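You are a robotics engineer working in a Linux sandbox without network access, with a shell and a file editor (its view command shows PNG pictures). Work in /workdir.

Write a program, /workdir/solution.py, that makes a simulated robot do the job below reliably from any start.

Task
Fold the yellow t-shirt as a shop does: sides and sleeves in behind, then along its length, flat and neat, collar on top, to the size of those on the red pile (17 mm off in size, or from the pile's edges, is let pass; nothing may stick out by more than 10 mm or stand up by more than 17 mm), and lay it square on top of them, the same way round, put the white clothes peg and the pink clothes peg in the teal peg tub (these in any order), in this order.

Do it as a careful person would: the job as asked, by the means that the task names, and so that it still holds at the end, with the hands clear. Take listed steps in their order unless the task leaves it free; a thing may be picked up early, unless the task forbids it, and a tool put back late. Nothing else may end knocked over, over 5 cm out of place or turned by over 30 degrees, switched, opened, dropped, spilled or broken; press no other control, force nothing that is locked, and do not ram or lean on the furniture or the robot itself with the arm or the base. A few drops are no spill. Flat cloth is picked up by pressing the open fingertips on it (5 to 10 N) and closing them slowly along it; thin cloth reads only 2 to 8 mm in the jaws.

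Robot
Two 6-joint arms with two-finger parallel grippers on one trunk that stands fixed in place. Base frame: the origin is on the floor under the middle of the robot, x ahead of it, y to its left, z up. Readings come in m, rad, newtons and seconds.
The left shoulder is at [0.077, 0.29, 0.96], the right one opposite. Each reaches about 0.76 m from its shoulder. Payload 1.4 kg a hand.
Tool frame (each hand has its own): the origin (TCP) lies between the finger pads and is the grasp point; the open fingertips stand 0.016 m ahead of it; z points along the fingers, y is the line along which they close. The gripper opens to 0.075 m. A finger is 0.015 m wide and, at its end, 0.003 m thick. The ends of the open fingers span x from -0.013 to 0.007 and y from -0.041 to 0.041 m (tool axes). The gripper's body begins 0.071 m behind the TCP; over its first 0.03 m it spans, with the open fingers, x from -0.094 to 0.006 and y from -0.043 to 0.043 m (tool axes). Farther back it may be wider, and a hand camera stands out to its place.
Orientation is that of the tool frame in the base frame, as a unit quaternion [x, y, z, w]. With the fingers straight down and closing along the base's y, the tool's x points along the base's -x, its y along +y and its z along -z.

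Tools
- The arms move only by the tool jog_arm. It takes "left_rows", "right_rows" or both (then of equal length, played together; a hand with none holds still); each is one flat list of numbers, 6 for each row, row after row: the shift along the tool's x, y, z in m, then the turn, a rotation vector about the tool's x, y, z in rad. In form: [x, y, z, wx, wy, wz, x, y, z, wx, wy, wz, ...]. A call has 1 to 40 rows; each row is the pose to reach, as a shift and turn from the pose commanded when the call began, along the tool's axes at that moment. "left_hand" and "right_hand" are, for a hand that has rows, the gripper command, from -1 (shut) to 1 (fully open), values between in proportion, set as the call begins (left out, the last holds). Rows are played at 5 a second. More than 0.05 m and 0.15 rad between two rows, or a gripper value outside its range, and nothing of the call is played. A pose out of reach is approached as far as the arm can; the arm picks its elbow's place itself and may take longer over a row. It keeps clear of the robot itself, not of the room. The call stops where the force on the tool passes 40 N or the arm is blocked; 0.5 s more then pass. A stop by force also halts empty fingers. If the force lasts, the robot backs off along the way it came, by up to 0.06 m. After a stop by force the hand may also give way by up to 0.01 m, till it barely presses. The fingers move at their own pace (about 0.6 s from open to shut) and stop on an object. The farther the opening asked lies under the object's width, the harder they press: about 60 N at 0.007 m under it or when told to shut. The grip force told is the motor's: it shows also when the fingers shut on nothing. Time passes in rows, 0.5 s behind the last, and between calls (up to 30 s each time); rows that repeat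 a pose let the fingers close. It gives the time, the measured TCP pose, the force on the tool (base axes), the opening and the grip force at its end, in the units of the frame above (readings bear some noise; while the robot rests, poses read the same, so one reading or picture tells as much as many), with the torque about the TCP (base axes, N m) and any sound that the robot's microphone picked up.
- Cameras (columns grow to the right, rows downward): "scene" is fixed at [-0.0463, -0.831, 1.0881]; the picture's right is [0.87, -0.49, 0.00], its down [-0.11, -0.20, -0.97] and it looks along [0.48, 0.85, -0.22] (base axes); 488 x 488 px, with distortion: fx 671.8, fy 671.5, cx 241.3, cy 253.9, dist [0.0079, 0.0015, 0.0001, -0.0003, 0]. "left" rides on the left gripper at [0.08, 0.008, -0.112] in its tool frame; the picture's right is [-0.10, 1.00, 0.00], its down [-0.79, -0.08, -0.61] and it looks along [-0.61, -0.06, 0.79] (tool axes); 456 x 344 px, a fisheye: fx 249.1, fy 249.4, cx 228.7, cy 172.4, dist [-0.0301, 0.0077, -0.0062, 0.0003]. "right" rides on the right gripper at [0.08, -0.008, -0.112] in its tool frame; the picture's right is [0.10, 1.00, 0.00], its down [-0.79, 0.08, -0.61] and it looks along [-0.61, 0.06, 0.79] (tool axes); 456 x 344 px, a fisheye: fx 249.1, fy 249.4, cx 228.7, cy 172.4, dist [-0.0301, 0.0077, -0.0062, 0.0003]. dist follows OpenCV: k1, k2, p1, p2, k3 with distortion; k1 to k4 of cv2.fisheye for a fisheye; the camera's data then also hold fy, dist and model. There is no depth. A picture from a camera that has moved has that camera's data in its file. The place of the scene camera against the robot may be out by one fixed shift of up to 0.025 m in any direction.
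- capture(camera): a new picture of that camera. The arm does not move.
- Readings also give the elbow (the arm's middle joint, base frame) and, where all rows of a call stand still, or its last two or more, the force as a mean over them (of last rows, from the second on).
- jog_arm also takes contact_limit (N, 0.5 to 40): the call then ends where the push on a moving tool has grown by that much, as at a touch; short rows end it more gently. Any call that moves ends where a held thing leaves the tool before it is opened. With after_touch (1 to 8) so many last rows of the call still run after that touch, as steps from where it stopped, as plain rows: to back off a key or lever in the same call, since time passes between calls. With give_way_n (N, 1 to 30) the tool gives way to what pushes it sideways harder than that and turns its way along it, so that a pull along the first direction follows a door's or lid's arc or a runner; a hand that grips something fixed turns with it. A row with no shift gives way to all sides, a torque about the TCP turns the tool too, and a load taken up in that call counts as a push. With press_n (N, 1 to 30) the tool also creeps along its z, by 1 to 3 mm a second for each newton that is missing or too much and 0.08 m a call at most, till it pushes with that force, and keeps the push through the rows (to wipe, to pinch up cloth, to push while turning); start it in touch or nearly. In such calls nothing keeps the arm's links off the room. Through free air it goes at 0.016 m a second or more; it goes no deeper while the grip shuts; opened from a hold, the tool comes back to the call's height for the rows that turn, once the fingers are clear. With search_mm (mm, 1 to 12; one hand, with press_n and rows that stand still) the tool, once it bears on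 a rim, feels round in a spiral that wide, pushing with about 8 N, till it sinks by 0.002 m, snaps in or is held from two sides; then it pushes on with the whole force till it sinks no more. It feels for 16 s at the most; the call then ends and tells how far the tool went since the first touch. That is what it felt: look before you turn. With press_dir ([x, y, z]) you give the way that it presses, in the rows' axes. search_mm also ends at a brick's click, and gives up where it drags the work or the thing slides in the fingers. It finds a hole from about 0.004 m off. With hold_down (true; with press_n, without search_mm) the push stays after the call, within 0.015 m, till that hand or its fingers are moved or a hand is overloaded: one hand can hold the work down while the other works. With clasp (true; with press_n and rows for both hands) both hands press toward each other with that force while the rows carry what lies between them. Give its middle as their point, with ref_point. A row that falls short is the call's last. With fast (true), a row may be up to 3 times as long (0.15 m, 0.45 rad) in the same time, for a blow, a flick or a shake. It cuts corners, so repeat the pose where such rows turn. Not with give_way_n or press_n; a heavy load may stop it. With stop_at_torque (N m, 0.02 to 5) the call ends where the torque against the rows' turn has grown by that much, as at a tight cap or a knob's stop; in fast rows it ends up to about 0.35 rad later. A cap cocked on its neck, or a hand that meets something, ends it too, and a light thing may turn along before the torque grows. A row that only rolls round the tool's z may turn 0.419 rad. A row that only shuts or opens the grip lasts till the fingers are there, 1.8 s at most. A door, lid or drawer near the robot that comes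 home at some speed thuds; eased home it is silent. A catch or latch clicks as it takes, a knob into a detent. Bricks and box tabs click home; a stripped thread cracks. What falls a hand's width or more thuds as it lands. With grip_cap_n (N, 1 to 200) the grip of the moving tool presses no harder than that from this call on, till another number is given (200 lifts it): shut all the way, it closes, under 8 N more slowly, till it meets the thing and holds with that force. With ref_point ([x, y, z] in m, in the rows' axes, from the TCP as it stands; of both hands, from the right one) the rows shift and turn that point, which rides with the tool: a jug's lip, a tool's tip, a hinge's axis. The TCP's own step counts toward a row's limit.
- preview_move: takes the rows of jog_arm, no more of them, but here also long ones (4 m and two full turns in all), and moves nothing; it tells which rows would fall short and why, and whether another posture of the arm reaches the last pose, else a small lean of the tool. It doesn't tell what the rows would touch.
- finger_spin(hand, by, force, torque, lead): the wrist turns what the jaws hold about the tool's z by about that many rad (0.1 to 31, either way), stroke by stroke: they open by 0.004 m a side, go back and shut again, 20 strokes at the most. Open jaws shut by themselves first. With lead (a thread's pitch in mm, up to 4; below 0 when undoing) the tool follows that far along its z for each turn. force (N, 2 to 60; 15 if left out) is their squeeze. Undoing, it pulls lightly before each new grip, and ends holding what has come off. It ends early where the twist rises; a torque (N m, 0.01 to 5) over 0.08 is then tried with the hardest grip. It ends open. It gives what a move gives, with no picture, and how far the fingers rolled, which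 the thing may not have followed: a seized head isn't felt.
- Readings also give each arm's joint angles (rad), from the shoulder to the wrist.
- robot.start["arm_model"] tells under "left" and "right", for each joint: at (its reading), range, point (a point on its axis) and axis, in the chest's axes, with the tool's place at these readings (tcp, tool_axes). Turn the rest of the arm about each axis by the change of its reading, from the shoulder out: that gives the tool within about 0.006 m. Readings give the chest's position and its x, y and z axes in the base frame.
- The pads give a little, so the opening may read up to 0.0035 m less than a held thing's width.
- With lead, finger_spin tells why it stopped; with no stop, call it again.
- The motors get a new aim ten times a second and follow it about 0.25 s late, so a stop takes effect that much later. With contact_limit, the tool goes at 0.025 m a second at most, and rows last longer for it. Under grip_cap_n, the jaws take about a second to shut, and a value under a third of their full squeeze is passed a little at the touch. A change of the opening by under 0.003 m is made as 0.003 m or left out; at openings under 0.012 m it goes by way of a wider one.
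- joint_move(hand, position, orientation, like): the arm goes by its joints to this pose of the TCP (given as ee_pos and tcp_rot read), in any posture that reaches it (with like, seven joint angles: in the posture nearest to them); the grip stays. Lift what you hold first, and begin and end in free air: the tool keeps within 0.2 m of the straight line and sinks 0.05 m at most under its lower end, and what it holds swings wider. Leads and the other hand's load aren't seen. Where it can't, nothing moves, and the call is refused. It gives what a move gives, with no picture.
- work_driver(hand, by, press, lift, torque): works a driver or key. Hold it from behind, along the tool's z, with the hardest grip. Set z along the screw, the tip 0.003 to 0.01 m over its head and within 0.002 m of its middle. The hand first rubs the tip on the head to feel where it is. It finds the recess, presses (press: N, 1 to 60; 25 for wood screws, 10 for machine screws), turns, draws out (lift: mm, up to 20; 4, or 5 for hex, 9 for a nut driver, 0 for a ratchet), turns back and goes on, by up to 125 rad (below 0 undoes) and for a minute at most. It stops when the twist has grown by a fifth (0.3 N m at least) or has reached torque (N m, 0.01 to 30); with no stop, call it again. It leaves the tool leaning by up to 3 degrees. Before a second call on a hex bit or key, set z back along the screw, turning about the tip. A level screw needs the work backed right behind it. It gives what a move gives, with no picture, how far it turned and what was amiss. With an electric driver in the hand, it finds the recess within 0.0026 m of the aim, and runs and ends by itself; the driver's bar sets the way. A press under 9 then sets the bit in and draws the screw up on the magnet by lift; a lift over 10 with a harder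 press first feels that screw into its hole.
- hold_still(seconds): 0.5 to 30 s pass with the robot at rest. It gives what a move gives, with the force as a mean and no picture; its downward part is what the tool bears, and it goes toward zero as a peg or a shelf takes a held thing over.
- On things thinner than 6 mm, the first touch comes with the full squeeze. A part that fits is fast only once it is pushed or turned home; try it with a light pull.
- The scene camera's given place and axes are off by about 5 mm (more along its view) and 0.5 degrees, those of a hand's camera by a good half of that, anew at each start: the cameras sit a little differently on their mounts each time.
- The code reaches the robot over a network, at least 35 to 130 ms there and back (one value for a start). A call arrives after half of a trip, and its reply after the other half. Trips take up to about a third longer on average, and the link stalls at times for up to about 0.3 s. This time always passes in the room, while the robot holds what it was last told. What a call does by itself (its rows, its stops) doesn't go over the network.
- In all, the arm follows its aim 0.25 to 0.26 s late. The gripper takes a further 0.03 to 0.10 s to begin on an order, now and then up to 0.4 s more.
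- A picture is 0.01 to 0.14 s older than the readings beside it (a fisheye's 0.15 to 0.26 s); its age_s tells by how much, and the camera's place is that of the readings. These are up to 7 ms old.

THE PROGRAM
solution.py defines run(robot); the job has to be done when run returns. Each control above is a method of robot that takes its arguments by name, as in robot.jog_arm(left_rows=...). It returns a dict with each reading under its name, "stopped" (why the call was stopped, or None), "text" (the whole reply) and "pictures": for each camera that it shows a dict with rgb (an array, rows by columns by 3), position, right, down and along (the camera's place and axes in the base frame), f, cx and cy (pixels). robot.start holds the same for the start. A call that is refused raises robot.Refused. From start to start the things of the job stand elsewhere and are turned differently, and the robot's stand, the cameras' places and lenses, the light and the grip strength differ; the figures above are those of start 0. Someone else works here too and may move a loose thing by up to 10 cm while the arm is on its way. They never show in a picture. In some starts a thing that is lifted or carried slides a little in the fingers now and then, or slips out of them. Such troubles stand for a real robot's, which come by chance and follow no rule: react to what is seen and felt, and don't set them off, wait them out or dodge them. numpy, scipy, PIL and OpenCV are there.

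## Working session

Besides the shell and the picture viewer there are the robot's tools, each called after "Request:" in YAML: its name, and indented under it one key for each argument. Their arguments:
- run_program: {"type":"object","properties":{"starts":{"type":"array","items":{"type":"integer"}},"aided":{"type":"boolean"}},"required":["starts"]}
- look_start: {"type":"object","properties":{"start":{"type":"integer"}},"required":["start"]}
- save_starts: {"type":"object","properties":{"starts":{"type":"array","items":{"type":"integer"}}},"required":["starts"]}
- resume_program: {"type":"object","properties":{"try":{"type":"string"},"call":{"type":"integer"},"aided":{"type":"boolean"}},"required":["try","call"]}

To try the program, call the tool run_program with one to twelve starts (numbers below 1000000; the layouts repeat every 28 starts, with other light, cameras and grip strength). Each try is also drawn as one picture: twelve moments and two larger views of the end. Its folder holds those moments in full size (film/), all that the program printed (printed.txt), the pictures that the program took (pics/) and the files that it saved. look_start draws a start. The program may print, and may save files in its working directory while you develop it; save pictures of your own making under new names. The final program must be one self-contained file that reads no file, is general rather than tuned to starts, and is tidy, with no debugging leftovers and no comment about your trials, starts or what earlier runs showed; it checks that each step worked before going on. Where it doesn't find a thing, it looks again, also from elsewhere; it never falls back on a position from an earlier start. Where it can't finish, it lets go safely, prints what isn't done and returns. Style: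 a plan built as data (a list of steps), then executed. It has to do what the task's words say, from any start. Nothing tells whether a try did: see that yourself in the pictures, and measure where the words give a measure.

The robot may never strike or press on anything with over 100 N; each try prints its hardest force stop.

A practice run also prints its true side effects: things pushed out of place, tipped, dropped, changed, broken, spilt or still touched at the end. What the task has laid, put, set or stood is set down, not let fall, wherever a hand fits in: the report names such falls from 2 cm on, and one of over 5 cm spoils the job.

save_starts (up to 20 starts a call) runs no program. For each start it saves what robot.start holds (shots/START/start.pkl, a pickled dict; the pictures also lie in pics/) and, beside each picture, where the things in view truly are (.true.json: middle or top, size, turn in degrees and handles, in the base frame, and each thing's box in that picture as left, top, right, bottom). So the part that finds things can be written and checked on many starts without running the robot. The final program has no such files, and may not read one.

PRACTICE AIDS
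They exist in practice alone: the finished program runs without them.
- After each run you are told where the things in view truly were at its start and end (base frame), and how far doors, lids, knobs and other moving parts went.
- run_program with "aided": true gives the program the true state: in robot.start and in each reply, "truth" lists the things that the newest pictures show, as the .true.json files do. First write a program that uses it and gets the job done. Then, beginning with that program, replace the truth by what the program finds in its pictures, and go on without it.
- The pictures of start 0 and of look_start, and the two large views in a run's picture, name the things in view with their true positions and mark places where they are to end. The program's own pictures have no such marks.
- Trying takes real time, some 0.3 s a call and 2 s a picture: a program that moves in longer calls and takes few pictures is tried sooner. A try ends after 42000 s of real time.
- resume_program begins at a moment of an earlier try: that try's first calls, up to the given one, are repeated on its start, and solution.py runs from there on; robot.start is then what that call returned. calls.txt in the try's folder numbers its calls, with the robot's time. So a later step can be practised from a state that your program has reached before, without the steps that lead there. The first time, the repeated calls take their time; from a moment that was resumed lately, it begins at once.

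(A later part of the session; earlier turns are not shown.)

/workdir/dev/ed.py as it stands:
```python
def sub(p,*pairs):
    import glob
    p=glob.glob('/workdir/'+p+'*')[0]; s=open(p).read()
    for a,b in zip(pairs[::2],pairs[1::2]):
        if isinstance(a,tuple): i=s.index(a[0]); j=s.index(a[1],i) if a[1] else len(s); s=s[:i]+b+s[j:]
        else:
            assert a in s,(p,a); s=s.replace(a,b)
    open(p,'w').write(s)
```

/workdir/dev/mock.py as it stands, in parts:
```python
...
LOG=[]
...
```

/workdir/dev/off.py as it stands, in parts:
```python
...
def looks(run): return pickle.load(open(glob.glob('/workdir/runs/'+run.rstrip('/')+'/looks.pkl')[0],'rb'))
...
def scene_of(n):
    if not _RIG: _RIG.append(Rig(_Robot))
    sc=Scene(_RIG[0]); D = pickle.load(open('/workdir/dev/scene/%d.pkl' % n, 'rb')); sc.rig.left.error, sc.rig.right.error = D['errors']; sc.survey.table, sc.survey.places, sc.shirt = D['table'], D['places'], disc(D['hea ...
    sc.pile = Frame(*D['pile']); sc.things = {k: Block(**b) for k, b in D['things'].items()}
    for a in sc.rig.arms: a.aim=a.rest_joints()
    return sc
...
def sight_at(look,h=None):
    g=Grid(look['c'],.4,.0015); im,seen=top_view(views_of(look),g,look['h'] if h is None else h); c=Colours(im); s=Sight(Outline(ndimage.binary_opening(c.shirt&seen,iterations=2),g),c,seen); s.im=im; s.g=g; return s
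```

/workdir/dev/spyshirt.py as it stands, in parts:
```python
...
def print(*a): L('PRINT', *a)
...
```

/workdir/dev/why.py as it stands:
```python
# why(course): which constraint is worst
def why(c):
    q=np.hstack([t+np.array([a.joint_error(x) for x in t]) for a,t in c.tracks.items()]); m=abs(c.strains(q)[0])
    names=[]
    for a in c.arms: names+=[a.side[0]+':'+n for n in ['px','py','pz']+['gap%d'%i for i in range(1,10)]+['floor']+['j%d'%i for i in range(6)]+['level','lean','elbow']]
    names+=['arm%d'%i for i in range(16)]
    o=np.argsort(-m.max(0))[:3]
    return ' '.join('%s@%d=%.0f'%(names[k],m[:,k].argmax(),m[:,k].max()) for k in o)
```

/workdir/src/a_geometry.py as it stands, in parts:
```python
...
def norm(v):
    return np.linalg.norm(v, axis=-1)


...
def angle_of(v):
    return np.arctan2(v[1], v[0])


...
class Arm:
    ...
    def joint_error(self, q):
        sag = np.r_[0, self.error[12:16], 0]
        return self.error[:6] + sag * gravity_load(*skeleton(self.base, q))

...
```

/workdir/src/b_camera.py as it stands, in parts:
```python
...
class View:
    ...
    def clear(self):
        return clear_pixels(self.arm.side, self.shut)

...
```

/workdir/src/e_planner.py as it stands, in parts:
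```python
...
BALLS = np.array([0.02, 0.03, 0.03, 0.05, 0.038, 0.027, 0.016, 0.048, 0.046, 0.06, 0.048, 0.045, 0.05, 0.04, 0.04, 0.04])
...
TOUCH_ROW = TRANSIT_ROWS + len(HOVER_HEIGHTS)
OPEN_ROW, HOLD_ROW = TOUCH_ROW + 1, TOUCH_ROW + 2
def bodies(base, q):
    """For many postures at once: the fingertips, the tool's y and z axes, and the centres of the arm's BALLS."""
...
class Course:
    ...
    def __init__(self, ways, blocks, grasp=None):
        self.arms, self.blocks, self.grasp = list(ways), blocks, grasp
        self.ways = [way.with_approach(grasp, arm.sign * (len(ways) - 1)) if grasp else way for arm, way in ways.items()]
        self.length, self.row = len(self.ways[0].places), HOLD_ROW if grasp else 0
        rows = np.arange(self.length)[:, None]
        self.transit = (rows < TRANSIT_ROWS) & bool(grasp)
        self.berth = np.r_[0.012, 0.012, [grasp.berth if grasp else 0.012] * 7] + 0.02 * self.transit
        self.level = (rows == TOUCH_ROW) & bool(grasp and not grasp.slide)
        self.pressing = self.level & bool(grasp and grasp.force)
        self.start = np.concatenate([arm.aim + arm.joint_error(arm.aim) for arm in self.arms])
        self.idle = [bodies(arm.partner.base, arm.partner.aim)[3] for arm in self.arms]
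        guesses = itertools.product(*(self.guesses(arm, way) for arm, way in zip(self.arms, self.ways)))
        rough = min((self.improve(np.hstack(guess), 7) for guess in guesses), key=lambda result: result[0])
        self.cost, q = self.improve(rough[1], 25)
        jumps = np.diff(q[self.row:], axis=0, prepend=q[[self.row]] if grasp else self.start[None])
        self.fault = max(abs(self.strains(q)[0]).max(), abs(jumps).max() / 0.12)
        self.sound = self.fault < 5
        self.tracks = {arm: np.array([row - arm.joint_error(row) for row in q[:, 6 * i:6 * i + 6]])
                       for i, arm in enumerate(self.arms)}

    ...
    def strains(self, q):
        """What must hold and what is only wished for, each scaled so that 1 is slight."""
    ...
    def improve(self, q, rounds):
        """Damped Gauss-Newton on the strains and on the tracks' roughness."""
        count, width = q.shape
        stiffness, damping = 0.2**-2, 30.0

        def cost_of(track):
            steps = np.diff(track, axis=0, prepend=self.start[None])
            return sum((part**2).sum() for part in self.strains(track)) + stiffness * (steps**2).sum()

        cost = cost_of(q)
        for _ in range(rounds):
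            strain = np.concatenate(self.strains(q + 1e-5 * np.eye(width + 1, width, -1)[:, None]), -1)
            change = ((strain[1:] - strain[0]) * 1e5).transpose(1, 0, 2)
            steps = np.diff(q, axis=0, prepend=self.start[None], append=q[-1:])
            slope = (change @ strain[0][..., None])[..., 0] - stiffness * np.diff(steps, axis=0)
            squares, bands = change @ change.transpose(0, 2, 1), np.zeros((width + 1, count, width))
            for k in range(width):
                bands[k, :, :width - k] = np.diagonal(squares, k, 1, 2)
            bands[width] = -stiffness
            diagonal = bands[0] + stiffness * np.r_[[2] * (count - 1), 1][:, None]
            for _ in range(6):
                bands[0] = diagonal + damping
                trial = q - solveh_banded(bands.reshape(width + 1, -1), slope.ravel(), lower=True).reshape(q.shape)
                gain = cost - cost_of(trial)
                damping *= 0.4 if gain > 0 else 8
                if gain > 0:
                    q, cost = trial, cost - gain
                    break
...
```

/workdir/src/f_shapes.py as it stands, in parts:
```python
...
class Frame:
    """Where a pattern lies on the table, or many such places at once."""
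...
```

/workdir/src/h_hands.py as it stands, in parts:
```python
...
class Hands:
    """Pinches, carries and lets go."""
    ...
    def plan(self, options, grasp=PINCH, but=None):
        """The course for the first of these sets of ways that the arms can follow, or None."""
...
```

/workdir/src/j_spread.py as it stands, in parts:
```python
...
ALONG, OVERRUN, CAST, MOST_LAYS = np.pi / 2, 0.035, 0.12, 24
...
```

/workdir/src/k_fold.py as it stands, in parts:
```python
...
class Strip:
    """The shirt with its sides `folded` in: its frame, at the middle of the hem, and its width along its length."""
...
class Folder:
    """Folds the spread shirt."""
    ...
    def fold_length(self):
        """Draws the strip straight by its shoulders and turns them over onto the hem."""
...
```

View /workdir/pics/tmp.png

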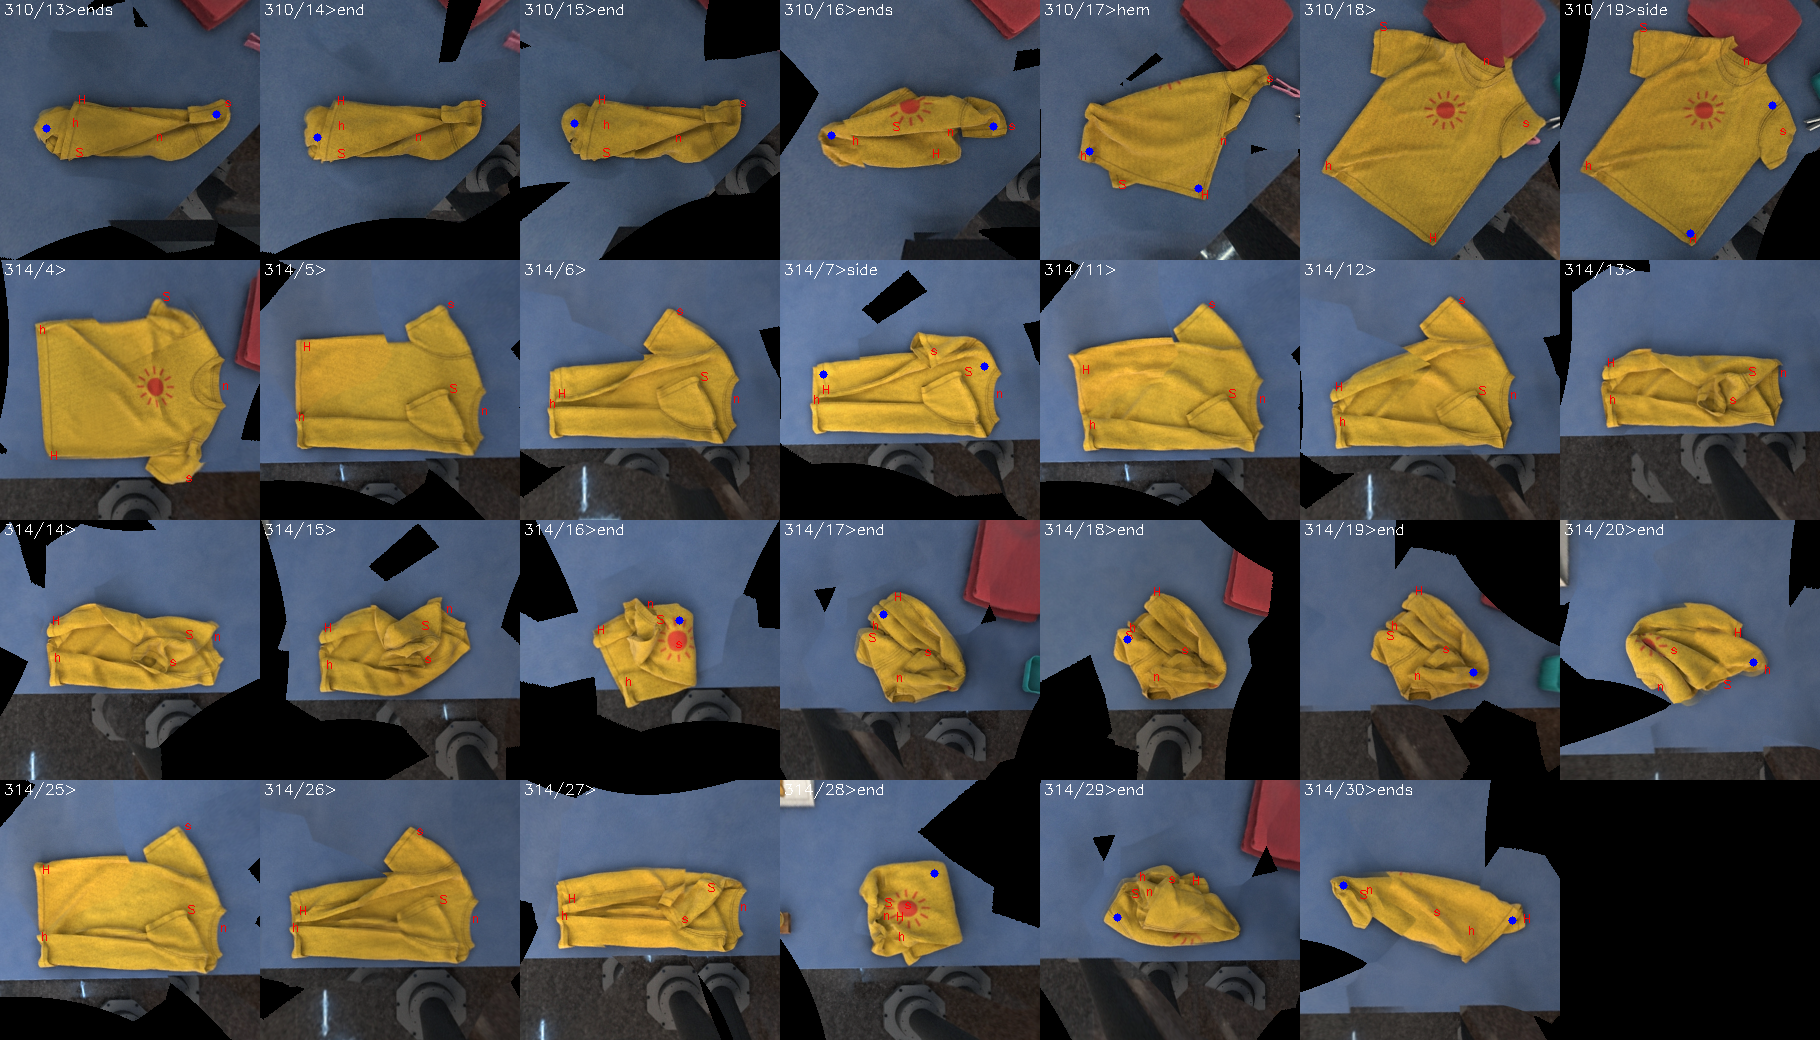

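```bash
cd /workdir && sed -n '126,131p;246,258p' runs/056_start314/log.txt | cut -c1-200; grep -l "leant" runs/0[45]*/log.txt | tr '\n' ' '; grep -h "leant" runs/0[45]*/log.txt | cut -c1-110 | tail -8; grep -n "TRUNK\b" src/[a-f]*.py | head; sed -n '1,/^class Grasp/p' src/e_planner.py; cat src/g_scene.py; cat dev/lenplan.py | cut -c1-200
```

```text
[1696|517|c331]   course lr 42 358 2.2 
[1697|517|c332]    ?? right hand would fall short: row 7 (row 7: the arm would meet the other arm; short by 0.018 m and 0.576 rad; another posture of the arm reaches the last pose)
[1698|517|c332]   course lr 43 329 1.7 
[1734|525|c336]    !! jog_arm ['left hand out of reach, approached as far as the arm can: row 2 (row 2: the arm would meet the other arm; short by 0.005 m and 0.14 rad)', 'right hand out of reach, app
[1734|525|c336]   open from [25.5, 26.2]
[1764|529|c339]   RECOVER left
[3557|912|c549]   open from [0.8]
[3578|923|c557] look 27 second_sleeve 0.07 [0.452, 0.212] h40
[3578|923|c557]   strip [[-74, -85, -94, -94, -94, -83], [87, 85, 85, 86, 91, 94]] 0.4293 collar [0.003, 0.413] hem [-0.063, 0.002] tip [-0.094, 0.284] [0.454, 0.424] 3.1319
[3578|923|c557] STEP fold it along its length
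[3578|923|c557]   strip [[-74, -85, -94, -94, -94, -84], [87, 85, 86, 87, 91, 93]] 0.4295 collar [0.003, 0.413] hem [-0.062, 0.001] tip [-0.094, 0.283] [0.454, 0.424] 3.1322
[3580|926|c558]   course lr 43 382 2.8 
[3619|931|c562]    !! jog_arm ['the right forearm leant on something, up to 7 N']
[3638|932|c563]    !! jog_arm ['the right forearm leant on something, up to 19 N']
[3638|932|c563]   pinch True [3.8, 2.7] [[-1.0, -7.0, 5.0], [7.0, 1.0, 4.0]]
[3756|939|c564]   follow True [3.6, 2.5] [[-9.0, -6.0, 0.0], [5.0, -2.0, 7.0]]
[3756|939|c564]   open from [3.6, 2.5]
[3801|949|c571] look 28 its_length 0.039 [0.478, 0.332] h50
[3802|949|c572]   truth [[-427, -367], [-499, -202], [-652, -258], [-620, -428], [-613, -350], [-552, -322]]
runs/043_start72/log.txt runs/044_start55/log.txt runs/049_start172/log.txt runs/056_start314/log.txt [1402|444|c275]    !! jog_arm None ['right hand out of reach, approached as far as the arm can: row 1 (row 1: 
[1418|446|c277]    !! jog_arm None ['the left upper arm leant on something, up to 5 N']
[964|299|c221]    !! jog_arm ['the right forearm leant on something, up to 6 N']
[1367|413|c275]    !! jog_arm ['the right forearm leant on something, up to 32 N', 'hardest press of base, tru
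[1734|525|c336]    !! jog_arm ['left hand out of reach, approached as far as the arm can: row 2 (row 2: the ar
[3619|931|c562]    !! jog_arm ['the right forearm leant on something, up to 7 N']
[3638|932|c563]    !! jog_arm ['the right forearm leant on something, up to 19 N']
src/e_planner.py:50:TRUNK = [Block((0.0, 0.0), 0.0, (0.158, 0.445), 0.897), Block((0.0, 0.0), 0.0, (0.03, 0.03), 2.0)]
src/e_planner.py:156:            gaps = [block.gap(hand[0]) - self.berth for block in self.blocks] + [block.gap(hand[1]) - 0.032 for block in TRUNK]
# ---------------------------------------------------------------- planning the arms' postures

BALLS = np.array([0.02, 0.03, 0.03, 0.05, 0.038, 0.027, 0.016, 0.048, 0.046, 0.06, 0.048, 0.045, 0.05, 0.04, 0.04, 0.04])
TRANSIT_ROWS, HOVER_HEIGHTS, HOVER_ASIDE = 7, (0.085, 0.05, 0.025, 0.01), (0.06, 0.025, 0.0, 0.0)
TOUCH_ROW = TRANSIT_ROWS + len(HOVER_HEIGHTS)
OPEN_ROW, HOLD_ROW = TOUCH_ROW + 1, TOUCH_ROW + 2


def bodies(base, q):
    """For many postures at once: the fingertips, the tool's y and z axes, and the centres of the arm's BALLS."""
    swing, lift, bend, tilt, yaw, roll = np.moveaxis(q[..., None], -2, 0)
    out = np.concatenate([np.cos(swing), np.sin(swing), 0 * swing], -1)
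    side = out[..., [1, 0, 2]] * [-1, 1, 0]

    def ray(angle):
        return np.sin(angle) * out + np.cos(angle) * UP

    elbow = base + SHOULDER * out + UPPER_ARM * ray(lift)
    knuckle = elbow + FOREARM * ray(lift + bend + FOREARM_BEND)
    back, ahead, under = -ray(lift + bend), ray(lift + bend + tilt), ray(lift + bend + tilt + np.pi / 2)
    wrist = knuckle + WRIST * ahead
    across, z = np.cos(yaw) * side + np.sin(yaw) * ahead, np.cos(yaw) * ahead - np.sin(yaw) * side
    x, y = np.cos(roll) * under + np.sin(roll) * across, np.cos(roll) * across - np.sin(roll) * under
    tip = wrist + TIP[0] * x + TIP[2] * z
    roots = tip - 0.03 * x - 0.07 * z
    return tip, y, z, np.stack([
        tip - 0.008 * x - 0.035 * z, roots + 0.033 * y, roots - 0.033 * y, wrist + 0.082 * z, wrist + 0.04 * z,
        tip + 0.08 * x - 0.13 * z, tip + 0.035 * x - 0.13 * z, wrist, wrist - 0.045 * under, knuckle,
        knuckle + 0.08 * back, knuckle + 0.16 * back, knuckle + 0.24 * back,
        *(base + share * (elbow - base) for share in (0.25, 0.5, 0.75))], -2)


class Block:
    """An upright box that the arms keep clear of."""

    def __init__(self, centre, turn, half, top):
        self.centre, self.turn, self.half, self.top = np.asarray(centre, float), turn, np.asarray(half, float), top

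    def beyond(self, places):
        return abs((np.asarray(places)[..., :2] - self.centre) @ rot_z(self.turn)[:2, :2]) - self.half

    def gap(self, places):
        """Signed distance of places (x, y) or points (x, y, z)."""
        over = self.beyond(places)
        if np.shape(places)[-1] == 3:
            over = np.concatenate([over, places[..., 2:] - self.top], -1)
        return norm(np.maximum(over, 0)) + np.minimum(over.max(-1), 0)


TRUNK = [Block((0.0, 0.0), 0.0, (0.158, 0.445), 0.897), Block((0.0, 0.0), 0.0, (0.03, 0.03), 2.0)]


class Grasp:
# ---------------------------------------------------------------- the things on the table

PEGS = ("white peg", "pink peg")
SIZES = {"white peg": (0.07, 0.021, 0.016), "pink peg": (0.07, 0.021, 0.016), "tub": (0.11, 0.075, 0.04)}
FOLDED, PILE_HEIGHT = np.array([0.189, 0.229]), 0.042


def long_axis(outline):
    m = cv2.moments(np.float32(outline) * 1000)
    return np.arctan2(2 * m["mu11"], m["mu20"] - m["mu02"]) / 2


def shared_outline(views, grid, height, colour):
    """The outline, at this height, of what has the colour in every view that sees it."""
    mask, seen = True, False
    for view in views:
        image, quality = rectify(view, grid, height)
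        mask, seen = mask & (colour(Colours(image)) | (quality <= 0)), seen | (quality > 0)
    mask = ndimage.binary_opening(mask & seen, iterations=2)
    if mask.sum() * grid.cell**2 < 0.002:
        raise Trouble("a thing is not where it was seen before")
    return Outline(mask, grid)


class Scene:
    """Where the things lie, and where the table is free."""

    def __init__(self, rig):
        self.rig, self.survey = rig, Survey(rig)
        self.things = {}
        self.pile = self.shirt = None
        self.shirt_views = []

    def explore(self):
        self.survey = Survey(self.rig)
        self.survey.run()
        self.map_table()
        self.find_pile()
        for name in SIZES:
            self.locate(name)

    def map_table(self):
        """Finds the shirt, and beyond it where the table's other things begin."""
        grid = Grid((0.45, 0.25), 0.75, 0.01)
        places = grid.all_places()[self.survey.margin(grid.all_places()) > 0.03]
        counts = np.zeros((len(places), 3))
        for view in self.survey.views:
            colours = Colours(view.image())
            masks = np.dstack([view.clear(), colours.table, colours.shirt]) & view.clear()[..., None]
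            at = np.clip(view.pixels(on_plane(places, 0.0)), 0, [455, 343]).astype(int)
            counts += masks[at[:, 1], at[:, 0]]
        seen, bare, yellow = counts.T
        shirt = (yellow > 0.5 * seen) & (yellow > 3)
        if not shirt.any():
            raise Trouble("the yellow shirt is not in sight")
        table = Frame(np.median(places[shirt], axis=0), self.survey.table[0])
        self.shirt = disc(table.origin, 0.17)
        along = table.local(places)[:, 1]
        taken = np.sort(np.r_[along[(bare < 0.3 * seen) & (along > 0.3) & (places[:, 0] > 0.22)], [0.7] * 9])
        self.things["others"] = Block(table(0.0, taken[8] + 0.49), table.turn, (1.0, 0.5), TABLE + 0.3)
        for arm, columns in self.rig.outlooks.items():
            clear = (self.things["others"].gap(bodies(arm.base, columns[0])[3]) - BALLS).min(1) > 0.02
            self.rig.outlooks[arm] = [column[clear] for column in columns]

    def find_pile(self):
        place = self.survey.places["pile"]
        for arm in self.rig.by_distance(place):
            views = self.rig.look_round(arm, disc(place, 0.17), 3)
            outline = shared_outline(views, Grid(place, 0.2, 0.001), 0.025, lambda colours: colours.things["pile"])
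            collar = outline.find(COLLAR)[0]
            if outline.agreement(COLLAR, collar, 0.003) > 0.75:
                self.pile = Frame(Packet(outline, collar.turn).frame.origin, collar.turn)
                self.things["pile"] = Block(self.pile.origin, collar.turn, FOLDED / 2, TABLE + PILE_HEIGHT)
                return
        raise Trouble("the collar of the red pile is not to be seen")

    def sightings(self, name, place):
        for radius in (0.07, 0.3):
            for arm in self.rig.by_distance(place):
                for view in self.rig.look_round(arm, disc(place, radius), 3):
                    for outline in find_landmark(view, Colours(view.image()), name, 0.6):
                        if self.on_table(centroid(outline)) and self.things["pile"].gap(centroid(outline)) > 0.008:
                            yield outline

    def locate(self, name):
        """Looks for a peg or the tub, first where it last was, till it is seen from close by."""
        for _ in range(4):
            last = self.survey.places[name]
            outline = next(self.sightings(name, last), None)
            if outline is None:
                break
            place = self.survey.places[name] = centroid(outline)
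            if norm(place - last) < 0.03:
                size = np.array(SIZES[name])
                self.things[name] = Block(place, long_axis(outline), size[:2] / 2, TABLE + size[2])
                return self.things[name]
        raise Trouble(f"the {name} is not to be seen")

    def on_table(self, places):
        return (self.survey.margin(places) > -0.02) & (self.things["others"].gap(places) > -0.02)

    def level(self, places):
        """The height of what lies under all of these places, or None at the pile's edge."""
        gaps = self.things["pile"].gap(np.array(places))
        return 0.0 if gaps.min() > 0.012 else PILE_HEIGHT if gaps.max() < -0.012 else None

    def blocks(self, *but):
        return [block for name, block in self.things.items() if name not in but]

    def gap(self, places, *but):
        return np.min([block.gap(places) for block in self.blocks(*but) + TRUNK[:1]], 0)

    def room(self, places, *but):
        """How far these places are from the table's edges, the robot and the things."""
        return np.minimum(self.survey.margin(places), self.gap(places, *but))

    def spots(self, step, turns):
        """Frames all over the table."""
        places = Grid((0.45, 0.1), 0.65, step).all_places().reshape(-1, 2)
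        places = places[self.on_table(places)]
        return Frame(np.repeat(places, len(turns), 0), np.tile(turns, len(places)))


# lenplan.py RUNS: re-plans the length fold for the saved strips
exec(open('/workdir/dev/mock.py').read().split("if __name__")[0])
np.set_printoptions(linewidth=200,suppress=True)
for r in sum((sorted(glob.glob('/workdir/runs/%s_*'%a)) for a in sys.argv[1:]),[]):
    n=int(r.split('start')[-1])
    try: LK=looks(os.path.basename(r)); k=[k for k in LK if k['note']=='second_sleeve'][-1]
    except Exception: continue
    sc=scene_of(n); s=sight_at(k); K=k['K']; st=Strip(s.outline,Frame(K[:2,:2].mean(0),angle_of(K[4,:2]-K[:2,:2].mean(0))-ALONG),(-1,1)); rig=sc.rig
    hands=Hands(rig,sc); fo=Folder(rig,sc,hands,None,hands); fo.frame=st.frame; fo.strip=lambda *a: st; fo.measure=lambda e,h: setattr(fo,'e',e); LOG.clear()
    def move(o,g):
        fo.c=hands.plan(o,g)
        if not fo.c: raise Trouble
        return fo.c
    fo.move=move
    try: fo.fold_length()
    except Trouble: print(n,'none',LOG[:3]); continue
    c=fo.c; out=[]
    for a,w in zip(c.arms,c.ways):
        _,y,z,_=bodies(a.base,np.array([q+a.joint_error(q) for q in c.tracks[a]])); ast=(y[:,0]*np.sin(w.closing)-y[:,1]*np.cos(w.closing))[13:]
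        out.append('%s ast %.2f end %.2f lean %.2f elb %.2f roll %s'%(a.side[0],abs(ast).max(),abs(ast[-1]),np.arccos(-z[-1,2]),c.tracks[a][-1,2],c.tracks[a][[13,-10,-1],5].round(1)))
    print(n,fr(st.frame),'tow %.2f'%(st.frame.local(c.ways[1].places[-1,:2])[1]+.078),len(LOG),round(c.cost),' | '.join(out),'gap %.2f'%sc.things['pile'].gap(fo.e(RECT)).min())
```

```bash
cd /workdir && grep -B4 "leant" runs/049_start172/log.txt runs/044_start55/log.txt | cut -c18-260; grep -o "hardest press.*" runs/*/printed.txt runs/*/calls.txt 2>/dev/null | head -3; cat > dev/lean2.py <<'E'
exec(open('/workdir/dev/mock.py').read().split("if __name__")[0])
np.set_printoptions(linewidth=200,suppress=True)
for a in sys.argv[1:]:
    r,k=a.split(':'); n=int(r.split('start')[-1]); k=looks(r)[int(k)-1]
    sc=scene_of(n); s=sight_at(k); K=k['K']; st=Strip(s.outline,Frame(K[:2,:2].mean(0),angle_of(K[4,:2]-K[:2,:2].mean(0))-ALONG),(-1,1)); rig=sc.rig
    hands=Hands(rig,sc); fo=Folder(rig,sc,hands,None,hands); fo.frame=st.frame; fo.strip=lambda *a: st; fo.measure=lambda e,h: setattr(fo,'e',e); LOG.clear()
    def move(o,g): fo.c=hands.plan(o,g); return fo.c
    fo.move=move; fo.fold_length(); c=fo.c; print(a,LOG,{k:b.centre.round(2) for k,b in sc.things.items()})
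    for row in (8,9,10,11,13,16):
        B={a.side:bodies(a.base,c.tracks[a][row]+a.joint_error(c.tracks[a][row]))[3] for a in c.arms}
        g=norm(B['right'][:,None]-B['left'])-BALLS-BALLS[:,None]
        print(row,[c.tracks[a][row].round(2) for a in rig.arms],np.unravel_index(g.argmin(),g.shape),(g.min(1)*1000).astype(int),g.argmin(1)[7:12])
    print((B['right'][7:13]*100).round().astype(int).tolist(), [(a.error[:6]).round(3) for a in rig.arms])
E
python3 dev/lean2.py 056_start314:27 056_start314:13 056_start315:9 2>&1 | sed 's/np.int64//g; s/array//g' | cut -c1-250
```

```text
/log.txt-[1219|397|c268] STEP fold it along its length
/log.txt-[1219|397|c268]   strip [[-83, -84, -85, -83, -94, -91], [80, 83, 86, 91, 93, 93]] 0.4337 collar [0.019, 0.415] hem [-0.077, 0.002] tip [-0.092, 0.345] [0.428, 0.469] 3.0482
/log.txt-[1221|399|c269]   course lr 43 405 4.3 r:gap5@42=3 r:pz@42=1 r:py@42=1
/log.txt-[1266|406|c274]   pinch True [3.0, 3.7] [[1.0, -6.0, 4.0], [-3.0, 1.0, 5.0]]
/log.txt:[1367|413|c275]    !! jog_arm ['the right forearm leant on something, up to 32 N', 'hardest press of base, trunk or arm so far: 32 N']

log.txt-[850|285|c215]    ?? left hand would fall short: row 18 (row 18: the arm would meet the other arm; short by 0.013 m and 0.384 rad; another posture of the arm reaches the last pose)
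log.txt-right hand
log.txt-[850|285|c215]   course lr 39 231 0.5
log.txt-[896|293|c220]   pinch True [4.4, 1.9] [[-4.0, -8.0, 1.0], [-4.0, -1.0, 7.0]]
log.txt:[964|299|c221]    !! jog_arm ['the right forearm leant on something, up to 6 N']
056_start314:27 ['lr3'] {'others': ([0.65, 1.04]), 'pile': ([ 0.68, -0.27]), 'white peg': ([ 0.52, -0.39]), 'pink peg': ([ 0.59, -0.4 ]), 'tub': ([ 0.43, -0.35])}
8 [([-0.32,  1.1 ,  0.96,  0.86,  0.46, -1.18]), ([0.79, 0.63, 1.69, 0.63, 0.28, 1.46])] ((8), (5)) [101  41  94  34  54 149 123  62  34  97 172 227 284 423 392 366] [ 5  5  5 12 12]
9 [([-0.36,  1.19,  0.9 ,  0.83,  0.48, -1.3 ]), ([0.84, 0.74, 1.61, 0.61, 0.31, 1.53])] ((3), (5)) [101  54  87  33  54 151 140  64  50  74 133 189 247 410 377 336] [ 5  5 11 12 12]
10 [([-0.35,  1.24,  0.88,  0.85,  0.49, -1.41]), ([0.84, 0.81, 1.54, 0.66, 0.31, 1.52])] ((3), (5)) [ 96  64  96  43  63 153 152  72  54  64 122 178 237 417 381 329] [ 5 10 11 12 12]
11 [([-0.34,  1.29,  0.84,  0.89,  0.55, -1.6 ]), ([0.84, 0.88, 1.45, 0.73, 0.29, 1.45])] ((8), (10)) [ 89  54 105  63  81 153 159  88  48  56 115 173 233 436 382 326] [ 5 10 11 12 12]
13 [([-0.31,  1.25,  0.93,  0.81,  0.59, -1.03]), ([ 0.56,  0.9 ,  1.63,  0.36, -0.46,  1.5 ])] ((8), (5)) [ 74  33  84  33  44  57  49  47  24  68 148 226 268 421 380 346] [5 5 5 5 5]
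16 [([-0.36,  1.21,  0.92,  0.76,  0.72, -1.12]), ([ 0.47,  0.77,  1.68,  0.52, -0.47,  1.36])] ((1), (0)) [ 74  37  91  42  57  61  57  62  43  79 158 234 292 405 369 343] [5 5 5 5 5]
[[43, -10, 93], [47, -8, 94], [42, -11, 100], [37, -13, 106], [33, -16, 112], [28, -18, 118]] [([ 0.012,  0.006, -0.001,  0.073, -0.   , -0.011]), ([ 0.02 , -0.006, -0.013,  0.041,  0.023, -0.025])]
056_start314:13 ['lr2'] {'others': ([0.65, 1.04]), 'pile': ([ 0.68, -0.27]), 'white peg': ([ 0.52, -0.39]), 'pink peg': ([ 0.59, -0.4 ]), 'tub': ([ 0.43, -0.35])}
8 [([-0.27,  1.08,  1.04,  0.82,  0.51, -1.07]), ([ 0.62,  0.73,  1.54,  0.74, -0.14,  1.37])] ((8), (5)) [ 97  41 100  43  55  94  82  57  27  88 177 254 299 434 397 368] [ 5  5  5  5 12]
9 [([-0.33,  1.18,  0.93,  0.87,  0.46, -1.38]), ([0.81, 0.8 , 1.49, 0.69, 0.21, 1.51])] ((3), (5)) [ 93  54  89  31  47 147 134  54  36  74 137 191 249 422 383 340] [ 5  5 11 12 12]
10 [([-0.33,  1.22,  0.89,  0.89,  0.43, -1.43]), ([0.82, 0.87, 1.43, 0.75, 0.24, 1.57])] ((3), (5)) [ 90  53  93  36  53 147 141  59  45  59 122 176 234 422 381 329] [ 5  5 11 12 12]
11 [([-0.32,  1.28,  0.83,  0.94,  0.49, -1.55]), ([0.81, 0.94, 1.32, 0.84, 0.22, 1.6 ])] ((8), (10)) [ 86  46 106  50  64 142 143  68  45  52 116 172 231 437 384 326] [ 5 10 11 12 12]
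13 [([-0.25,  1.31,  0.86,  0.95,  0.65, -1.2 ]), ([ 0.55,  1.07,  1.3 ,  0.74, -0.52,  1.67])] ((8), (5)) [ 68  29  92  48  51  37  39  46  22  52 132 210 273 441 389 343] [5 5 5 5 5]
16 [([-0.29,  1.32,  0.83,  0.83,  0.92, -0.92]), ([ 0.56,  0.9 ,  1.32,  0.9 , -0.25,  1.44])] ((1), (0)) [ 72  35  92  45  59  54  53  64  45  91 170 242 288 436 392 356] [ 5  5  5  5 12]
[[44, -5, 95], [48, -3, 95], [44, -5, 102], [39, -8, 107], [34, -12, 112], [28, -15, 117]] [([ 0.012,  0.006, -0.001,  0.073, -0.   , -0.011]), ([ 0.02 , -0.006, -0.013,  0.041,  0.023, -0.025])]
056_start315:9 ['lr4'] {'others': ([0.47, 1.08]), 'pile': ([ 0.58, -0.14]), 'white peg': ([ 0.53, -0.32]), 'pink peg': ([ 0.34, -0.18]), 'tub': ([ 0.35, -0.3 ])}
8 [([-0.3 ,  0.98,  1.1 ,  1.04,  0.15, -1.07]), ([0.99, 0.69, 1.57, 0.76, 0.22, 1.72])] ((3), (5)) [114  56  98  40  57 122 139  64  47  78 136 192 251 406 373 347] [ 5  5 11 12 12]
9 [([-0.35,  1.06,  1.05,  1.01,  0.15, -1.13]), ([1.01, 0.79, 1.5 , 0.71, 0.21, 1.77])] ((3), (5)) [125  74  99  46  63 111 143  70  68  53 105 159 218 390 356 320] [ 5  5 11 12 12]
10 [([-0.35,  1.11,  1.02,  1.03,  0.14, -1.18]), ([1.  , 0.85, 1.46, 0.73, 0.17, 1.79])] ((9), (11)) [129  78 103  49  63 114 144  68  67  47  98 150 208 391 355 312] [ 5  5 11 12 12]
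11 [([-0.36,  1.15,  0.97,  1.06,  0.12, -1.24]), ([0.97, 0.91, 1.4 , 0.79, 0.09, 1.81])] ((9), (11)) [130  80 106  50  60 115 143  61  61  37  90 141 197 391 352 304] [ 5  5 11 12 12]
13 [([-0.32,  1.12,  1.05,  1.07,  0.16, -1.18]), ([1.01, 0.89, 1.42, 0.65, 0.22, 1.79])] ((3), (5)) [109  67  93  40  56 121 149  62  62  55 102 153 209 401 362 318] [ 5  5 11 12 12]
16 [([-0.36,  1.07,  1.03,  1.08,  0.29, -1.26]), ([0.97, 0.73, 1.56, 0.73, 0.27, 1.73])] ((3), (5)) [107  67  94  40  56 123 148  63  59  54 112 169 229 381 348 324] [ 5  5 11 12 12]
[[31, 5, 97], [33, 9, 97], [31, 4, 104], [27, 0, 109], [23, -5, 115], [20, -10, 120]] [([-0.015, -0.008, -0.009, -0.003, -0.01 , -0.007]), ([-0.022, -0.002, -0.021,  0.068, -0.041, -0.034])]
```

```bash
cd /workdir && python3 dev/lenplan.py 055 056 2>&1 | cut -c1-60 > /tmp/a.txt; python3 - <<'E'
exec(open('dev/ed.py').read())
sub('src/e','''        self.start = np.concatenate([arm.aim +''','''        self.stiffness = np.where((rows > TOUCH_ROW) & (rows <= HOLD_ROW) & self.pressing.any(), 200.0, 25.0)
        self.start = np.concatenate([arm.aim +''',
'''        self.fault = max(abs(self.strains(q)[0]).max(), abs(jumps).max() / 0.12)''',
'''        between_rows = self.strains((q + np.r_[q[:1], q[:-1]]) / 2)[0][:, -len(BALLS):] * ~self.transit
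        self.fault = max(abs(self.strains(q)[0]).max(), abs(jumps).max() / 0.12, 0.7 * between_rows.max())''',
'''        stiffness, damping = 0.2**-2, 30.0
''','''        stiffness, damping = np.r_[self.stiffness, [[0.0]]], 30.0
''','+ stiffness * (steps**2).sum()','+ (self.stiffness * steps**2).sum()','- stiffness * np.diff(steps, axis=0)','- np.diff(stiffness * steps, axis=0)',
'bands[0] + stiffness * np.r_[[2] * (count - 1), 1][:, None]','bands[0] + stiffness[:-1] + stiffness[1:]')
E
python3 dev/lenplan.py 055 056 2>&1 | cut -c1-60 > /tmp/b.txt; paste /tmp/a.txt /tmp/b.txt; python3 dev/lean2.py 056_start314:27 056_start314:13 2>&1 | sed 's/np.int64//g; s/array//g' | cut -c1-200
```

```text
240 (0.35 0.49 178) tow 0.21 3 368 l ast 0.68 end 0.03 lean 	Traceback (most recent call last):
246 (0.45 0.48 177) tow 0.19 1 351 l ast 0.32 end 0.05 lean 	  File "/workdir/dev/lenplan.py", line 15, in <module>
253 (0.42 0.51 173) tow 0.20 1 409 l ast 0.54 end 0.01 lean 	    try: fo.fold_length()
282 (0.35 0.64 177) tow 0.32 1 558 l ast 0.64 end 0.04 lean 	         ~~~~~~~~~~~~~~^^
304 (0.42 0.42 -180) tow 0.12 1 309 l ast 0.24 end 0.14 lean	  File "<string>", line 1820, in fold_length
309 (0.42 0.51 175) tow 0.20 1 406 l ast 0.57 end 0.02 lean 	  File "/workdir/dev/lenplan.py", line 11, in move
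312 (0.42 0.48 176) tow 0.17 2 456 l ast 0.50 end 0.04 lean 	    fo.c=hands.plan(o,g)
314 (0.45 0.42 179) tow 0.12 1 388 l ast 0.23 end 0.23 lean 	         ~~~~~~~~~~^^^^^
315 (0.41 0.49 178) tow 0.16 1 406 l ast 0.58 end 0.07 lean 	  File "<string>", line 1247, in plan
319 (0.31 0.51 -177) tow 0.16 1 479 l ast 0.24 end 0.00 lean	  File "<string>", line 13, in ci
320 (0.42 0.53 174) tow 0.23 1 418 l ast 0.54 end 0.03 lean 	  File "<string>", line 867, in __init__
	  File "<string>", line 867, in <genexpr>
	  File "<string>", line 943, in improve
	ValueError: could not broadcast input array from shape (44,1
Traceback (most recent call last):
  File "/workdir/dev/lean2.py", line 8, in <module>
    fo.move=move; fo.fold_length(); c=fo.c; print(a,LOG,{k:b.centre.round(2) for k,b in sc.things.items()})
                  ~~~~~~~~~~~~~~^^
  File "<string>", line 1820, in fold_length
  File "/workdir/dev/lean2.py", line 7, in move
    def move(o,g): fo.c=hands.plan(o,g); return fo.c
                        ~~~~~~~~~~^^^^^
  File "<string>", line 1247, in plan
  File "<string>", line 13, in ci
  File "<string>", line 867, in __init__
  File "<string>", line 867, in <genexpr>
  File "<string>", line 943, in improve
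ValueError: could not broadcast input  from shape (44,1) into shape (43,12)
```

```bash
cd /workdir && sed -i 's/bands\[width\] = -stiffness$/bands[width] = -stiffness[:-1]/' src/e_planner.py && sed -i 's/bands\[width\] = -stiffness\[:-1\]/bands[width] = -stiffness[1:]/' src/e_planner.py; python3 dev/lenplan.py 055 056 2>&1 | cut -c1-60 > /tmp/b.txt; paste /tmp/a.txt /tmp/b.txt; python3 dev/lean2.py 056_start314:27 056_start314:13 2>&1 | sed 's/np.int64//g; s/array//g' | cut -c1-200 | grep -v "^[89]\|^10\|^\[\["
```

```text
240 (0.35 0.49 178) tow 0.21 3 368 l ast 0.68 end 0.03 lean 	240 (0.35 0.49 178) tow 0.21 3 372 l ast 0.67 end 0.03 lean 
246 (0.45 0.48 177) tow 0.19 1 351 l ast 0.32 end 0.05 lean 	246 (0.45 0.48 177) tow 0.19 1 358 l ast 0.37 end 0.05 lean 
253 (0.42 0.51 173) tow 0.20 1 409 l ast 0.54 end 0.01 lean 	253 (0.42 0.51 173) tow 0.22 2 365 l ast 0.26 end 0.04 lean 
282 (0.35 0.64 177) tow 0.32 1 558 l ast 0.64 end 0.04 lean 	282 (0.35 0.64 177) tow 0.32 1 563 l ast 0.51 end 0.03 lean 
304 (0.42 0.42 -180) tow 0.12 1 309 l ast 0.24 end 0.14 lean	304 (0.42 0.42 -180) tow 0.12 1 314 l ast 0.32 end 0.14 lean
309 (0.42 0.51 175) tow 0.20 1 406 l ast 0.57 end 0.02 lean 	309 (0.42 0.51 175) tow 0.22 2 343 l ast 0.18 end 0.04 lean 
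312 (0.42 0.48 176) tow 0.17 2 456 l ast 0.50 end 0.04 lean 	312 (0.42 0.48 176) tow 0.19 3 346 l ast 0.21 end 0.03 lean 
314 (0.45 0.42 179) tow 0.12 1 388 l ast 0.23 end 0.23 lean 	314 (0.45 0.42 179) tow 0.14 2 360 l ast 0.50 end 0.10 lean 
315 (0.41 0.49 178) tow 0.16 1 406 l ast 0.58 end 0.07 lean 	315 (0.41 0.49 178) tow 0.16 1 409 l ast 0.58 end 0.07 lean 
319 (0.31 0.51 -177) tow 0.16 1 479 l ast 0.24 end 0.00 lean	319 (0.31 0.51 -177) tow 0.16 1 482 l ast 0.23 end 0.00 lean
320 (0.42 0.53 174) tow 0.23 1 418 l ast 0.54 end 0.03 lean 	320 (0.42 0.53 174) tow 0.23 1 422 l ast 0.54 end 0.03 lean 
056_start314:27 ['lr!(r:level@11=1 l:level@11=0 l:gap1@14=0)', 'lr2'] {'others': ([0.65, 1.04]), 'pile': ([ 0.68, -0.27]), 'white peg': ([ 0.52, -0.39]), 'pink peg': ([ 0.59, -0.4 ]), 'tub': ([ 0.43, 
11 [([-0.32,  1.31,  0.84,  0.88,  0.61, -1.59]), ([0.86, 0.88, 1.46, 0.72, 0.36, 1.47])] ((8), (10)) [ 91  60 110  70  91 156 164  93  55  59 116 175 236 439 386 330] [11 10 11 12 12]
13 [([-0.29,  1.28,  0.9 ,  0.92,  0.63, -1.46]), ([0.85, 0.88, 1.46, 0.61, 0.33, 1.51])] ((1), (1)) [ 69  42  94  45  66 155 143  76  56  73 128 186 245 444 395 341] [ 5 10 11 12 12]
16 [([-0.34,  1.25,  0.93,  0.73,  0.83, -1.21]), ([ 0.6 ,  0.65,  1.77,  0.45, -0.13,  1.43])] ((8), (5)) [ 81  31  93  36  52 100  85  59  29  96 186 253 302 425 396 371] [ 5  5  5  5 12]
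056_start314:13 ['lr!(arm5@9=1 r:level@11=1 l:level@11=0)', 'lr!(r:level@11=1 l:level@11=0 r:pz@8=0)', 'lr2'] {'others': ([0.65, 1.04]), 'pile': ([ 0.68, -0.27]), 'white peg': ([ 0.52, -0.39]), 'pink 
11 [([-0.29,  1.31,  0.84,  0.91,  0.6 , -1.53]), ([0.86, 0.92, 1.39, 0.75, 0.36, 1.47])] ((8), (10)) [ 91  58 111  64  85 156 161  93  57  62 119 179 241 444 392 336] [ 5 10 11 12 12]
13 [([-0.25,  1.29,  0.9 ,  0.95,  0.63, -1.41]), ([0.85, 0.92, 1.39, 0.65, 0.33, 1.51])] ((3), (5)) [ 69  42  97  42  62 153 140  71  52  76 132 190 250 451 400 347] [ 5  5 11 12 12]
16 [([-0.31,  1.24,  0.96,  0.75,  0.82, -1.13]), ([ 0.6 ,  0.69,  1.7 ,  0.49, -0.13,  1.43])] ((1), (5)) [ 78  32  93  38  54  90  78  61  33  97 186 254 302 432 400 374] [ 5  5  5  5 12]
```

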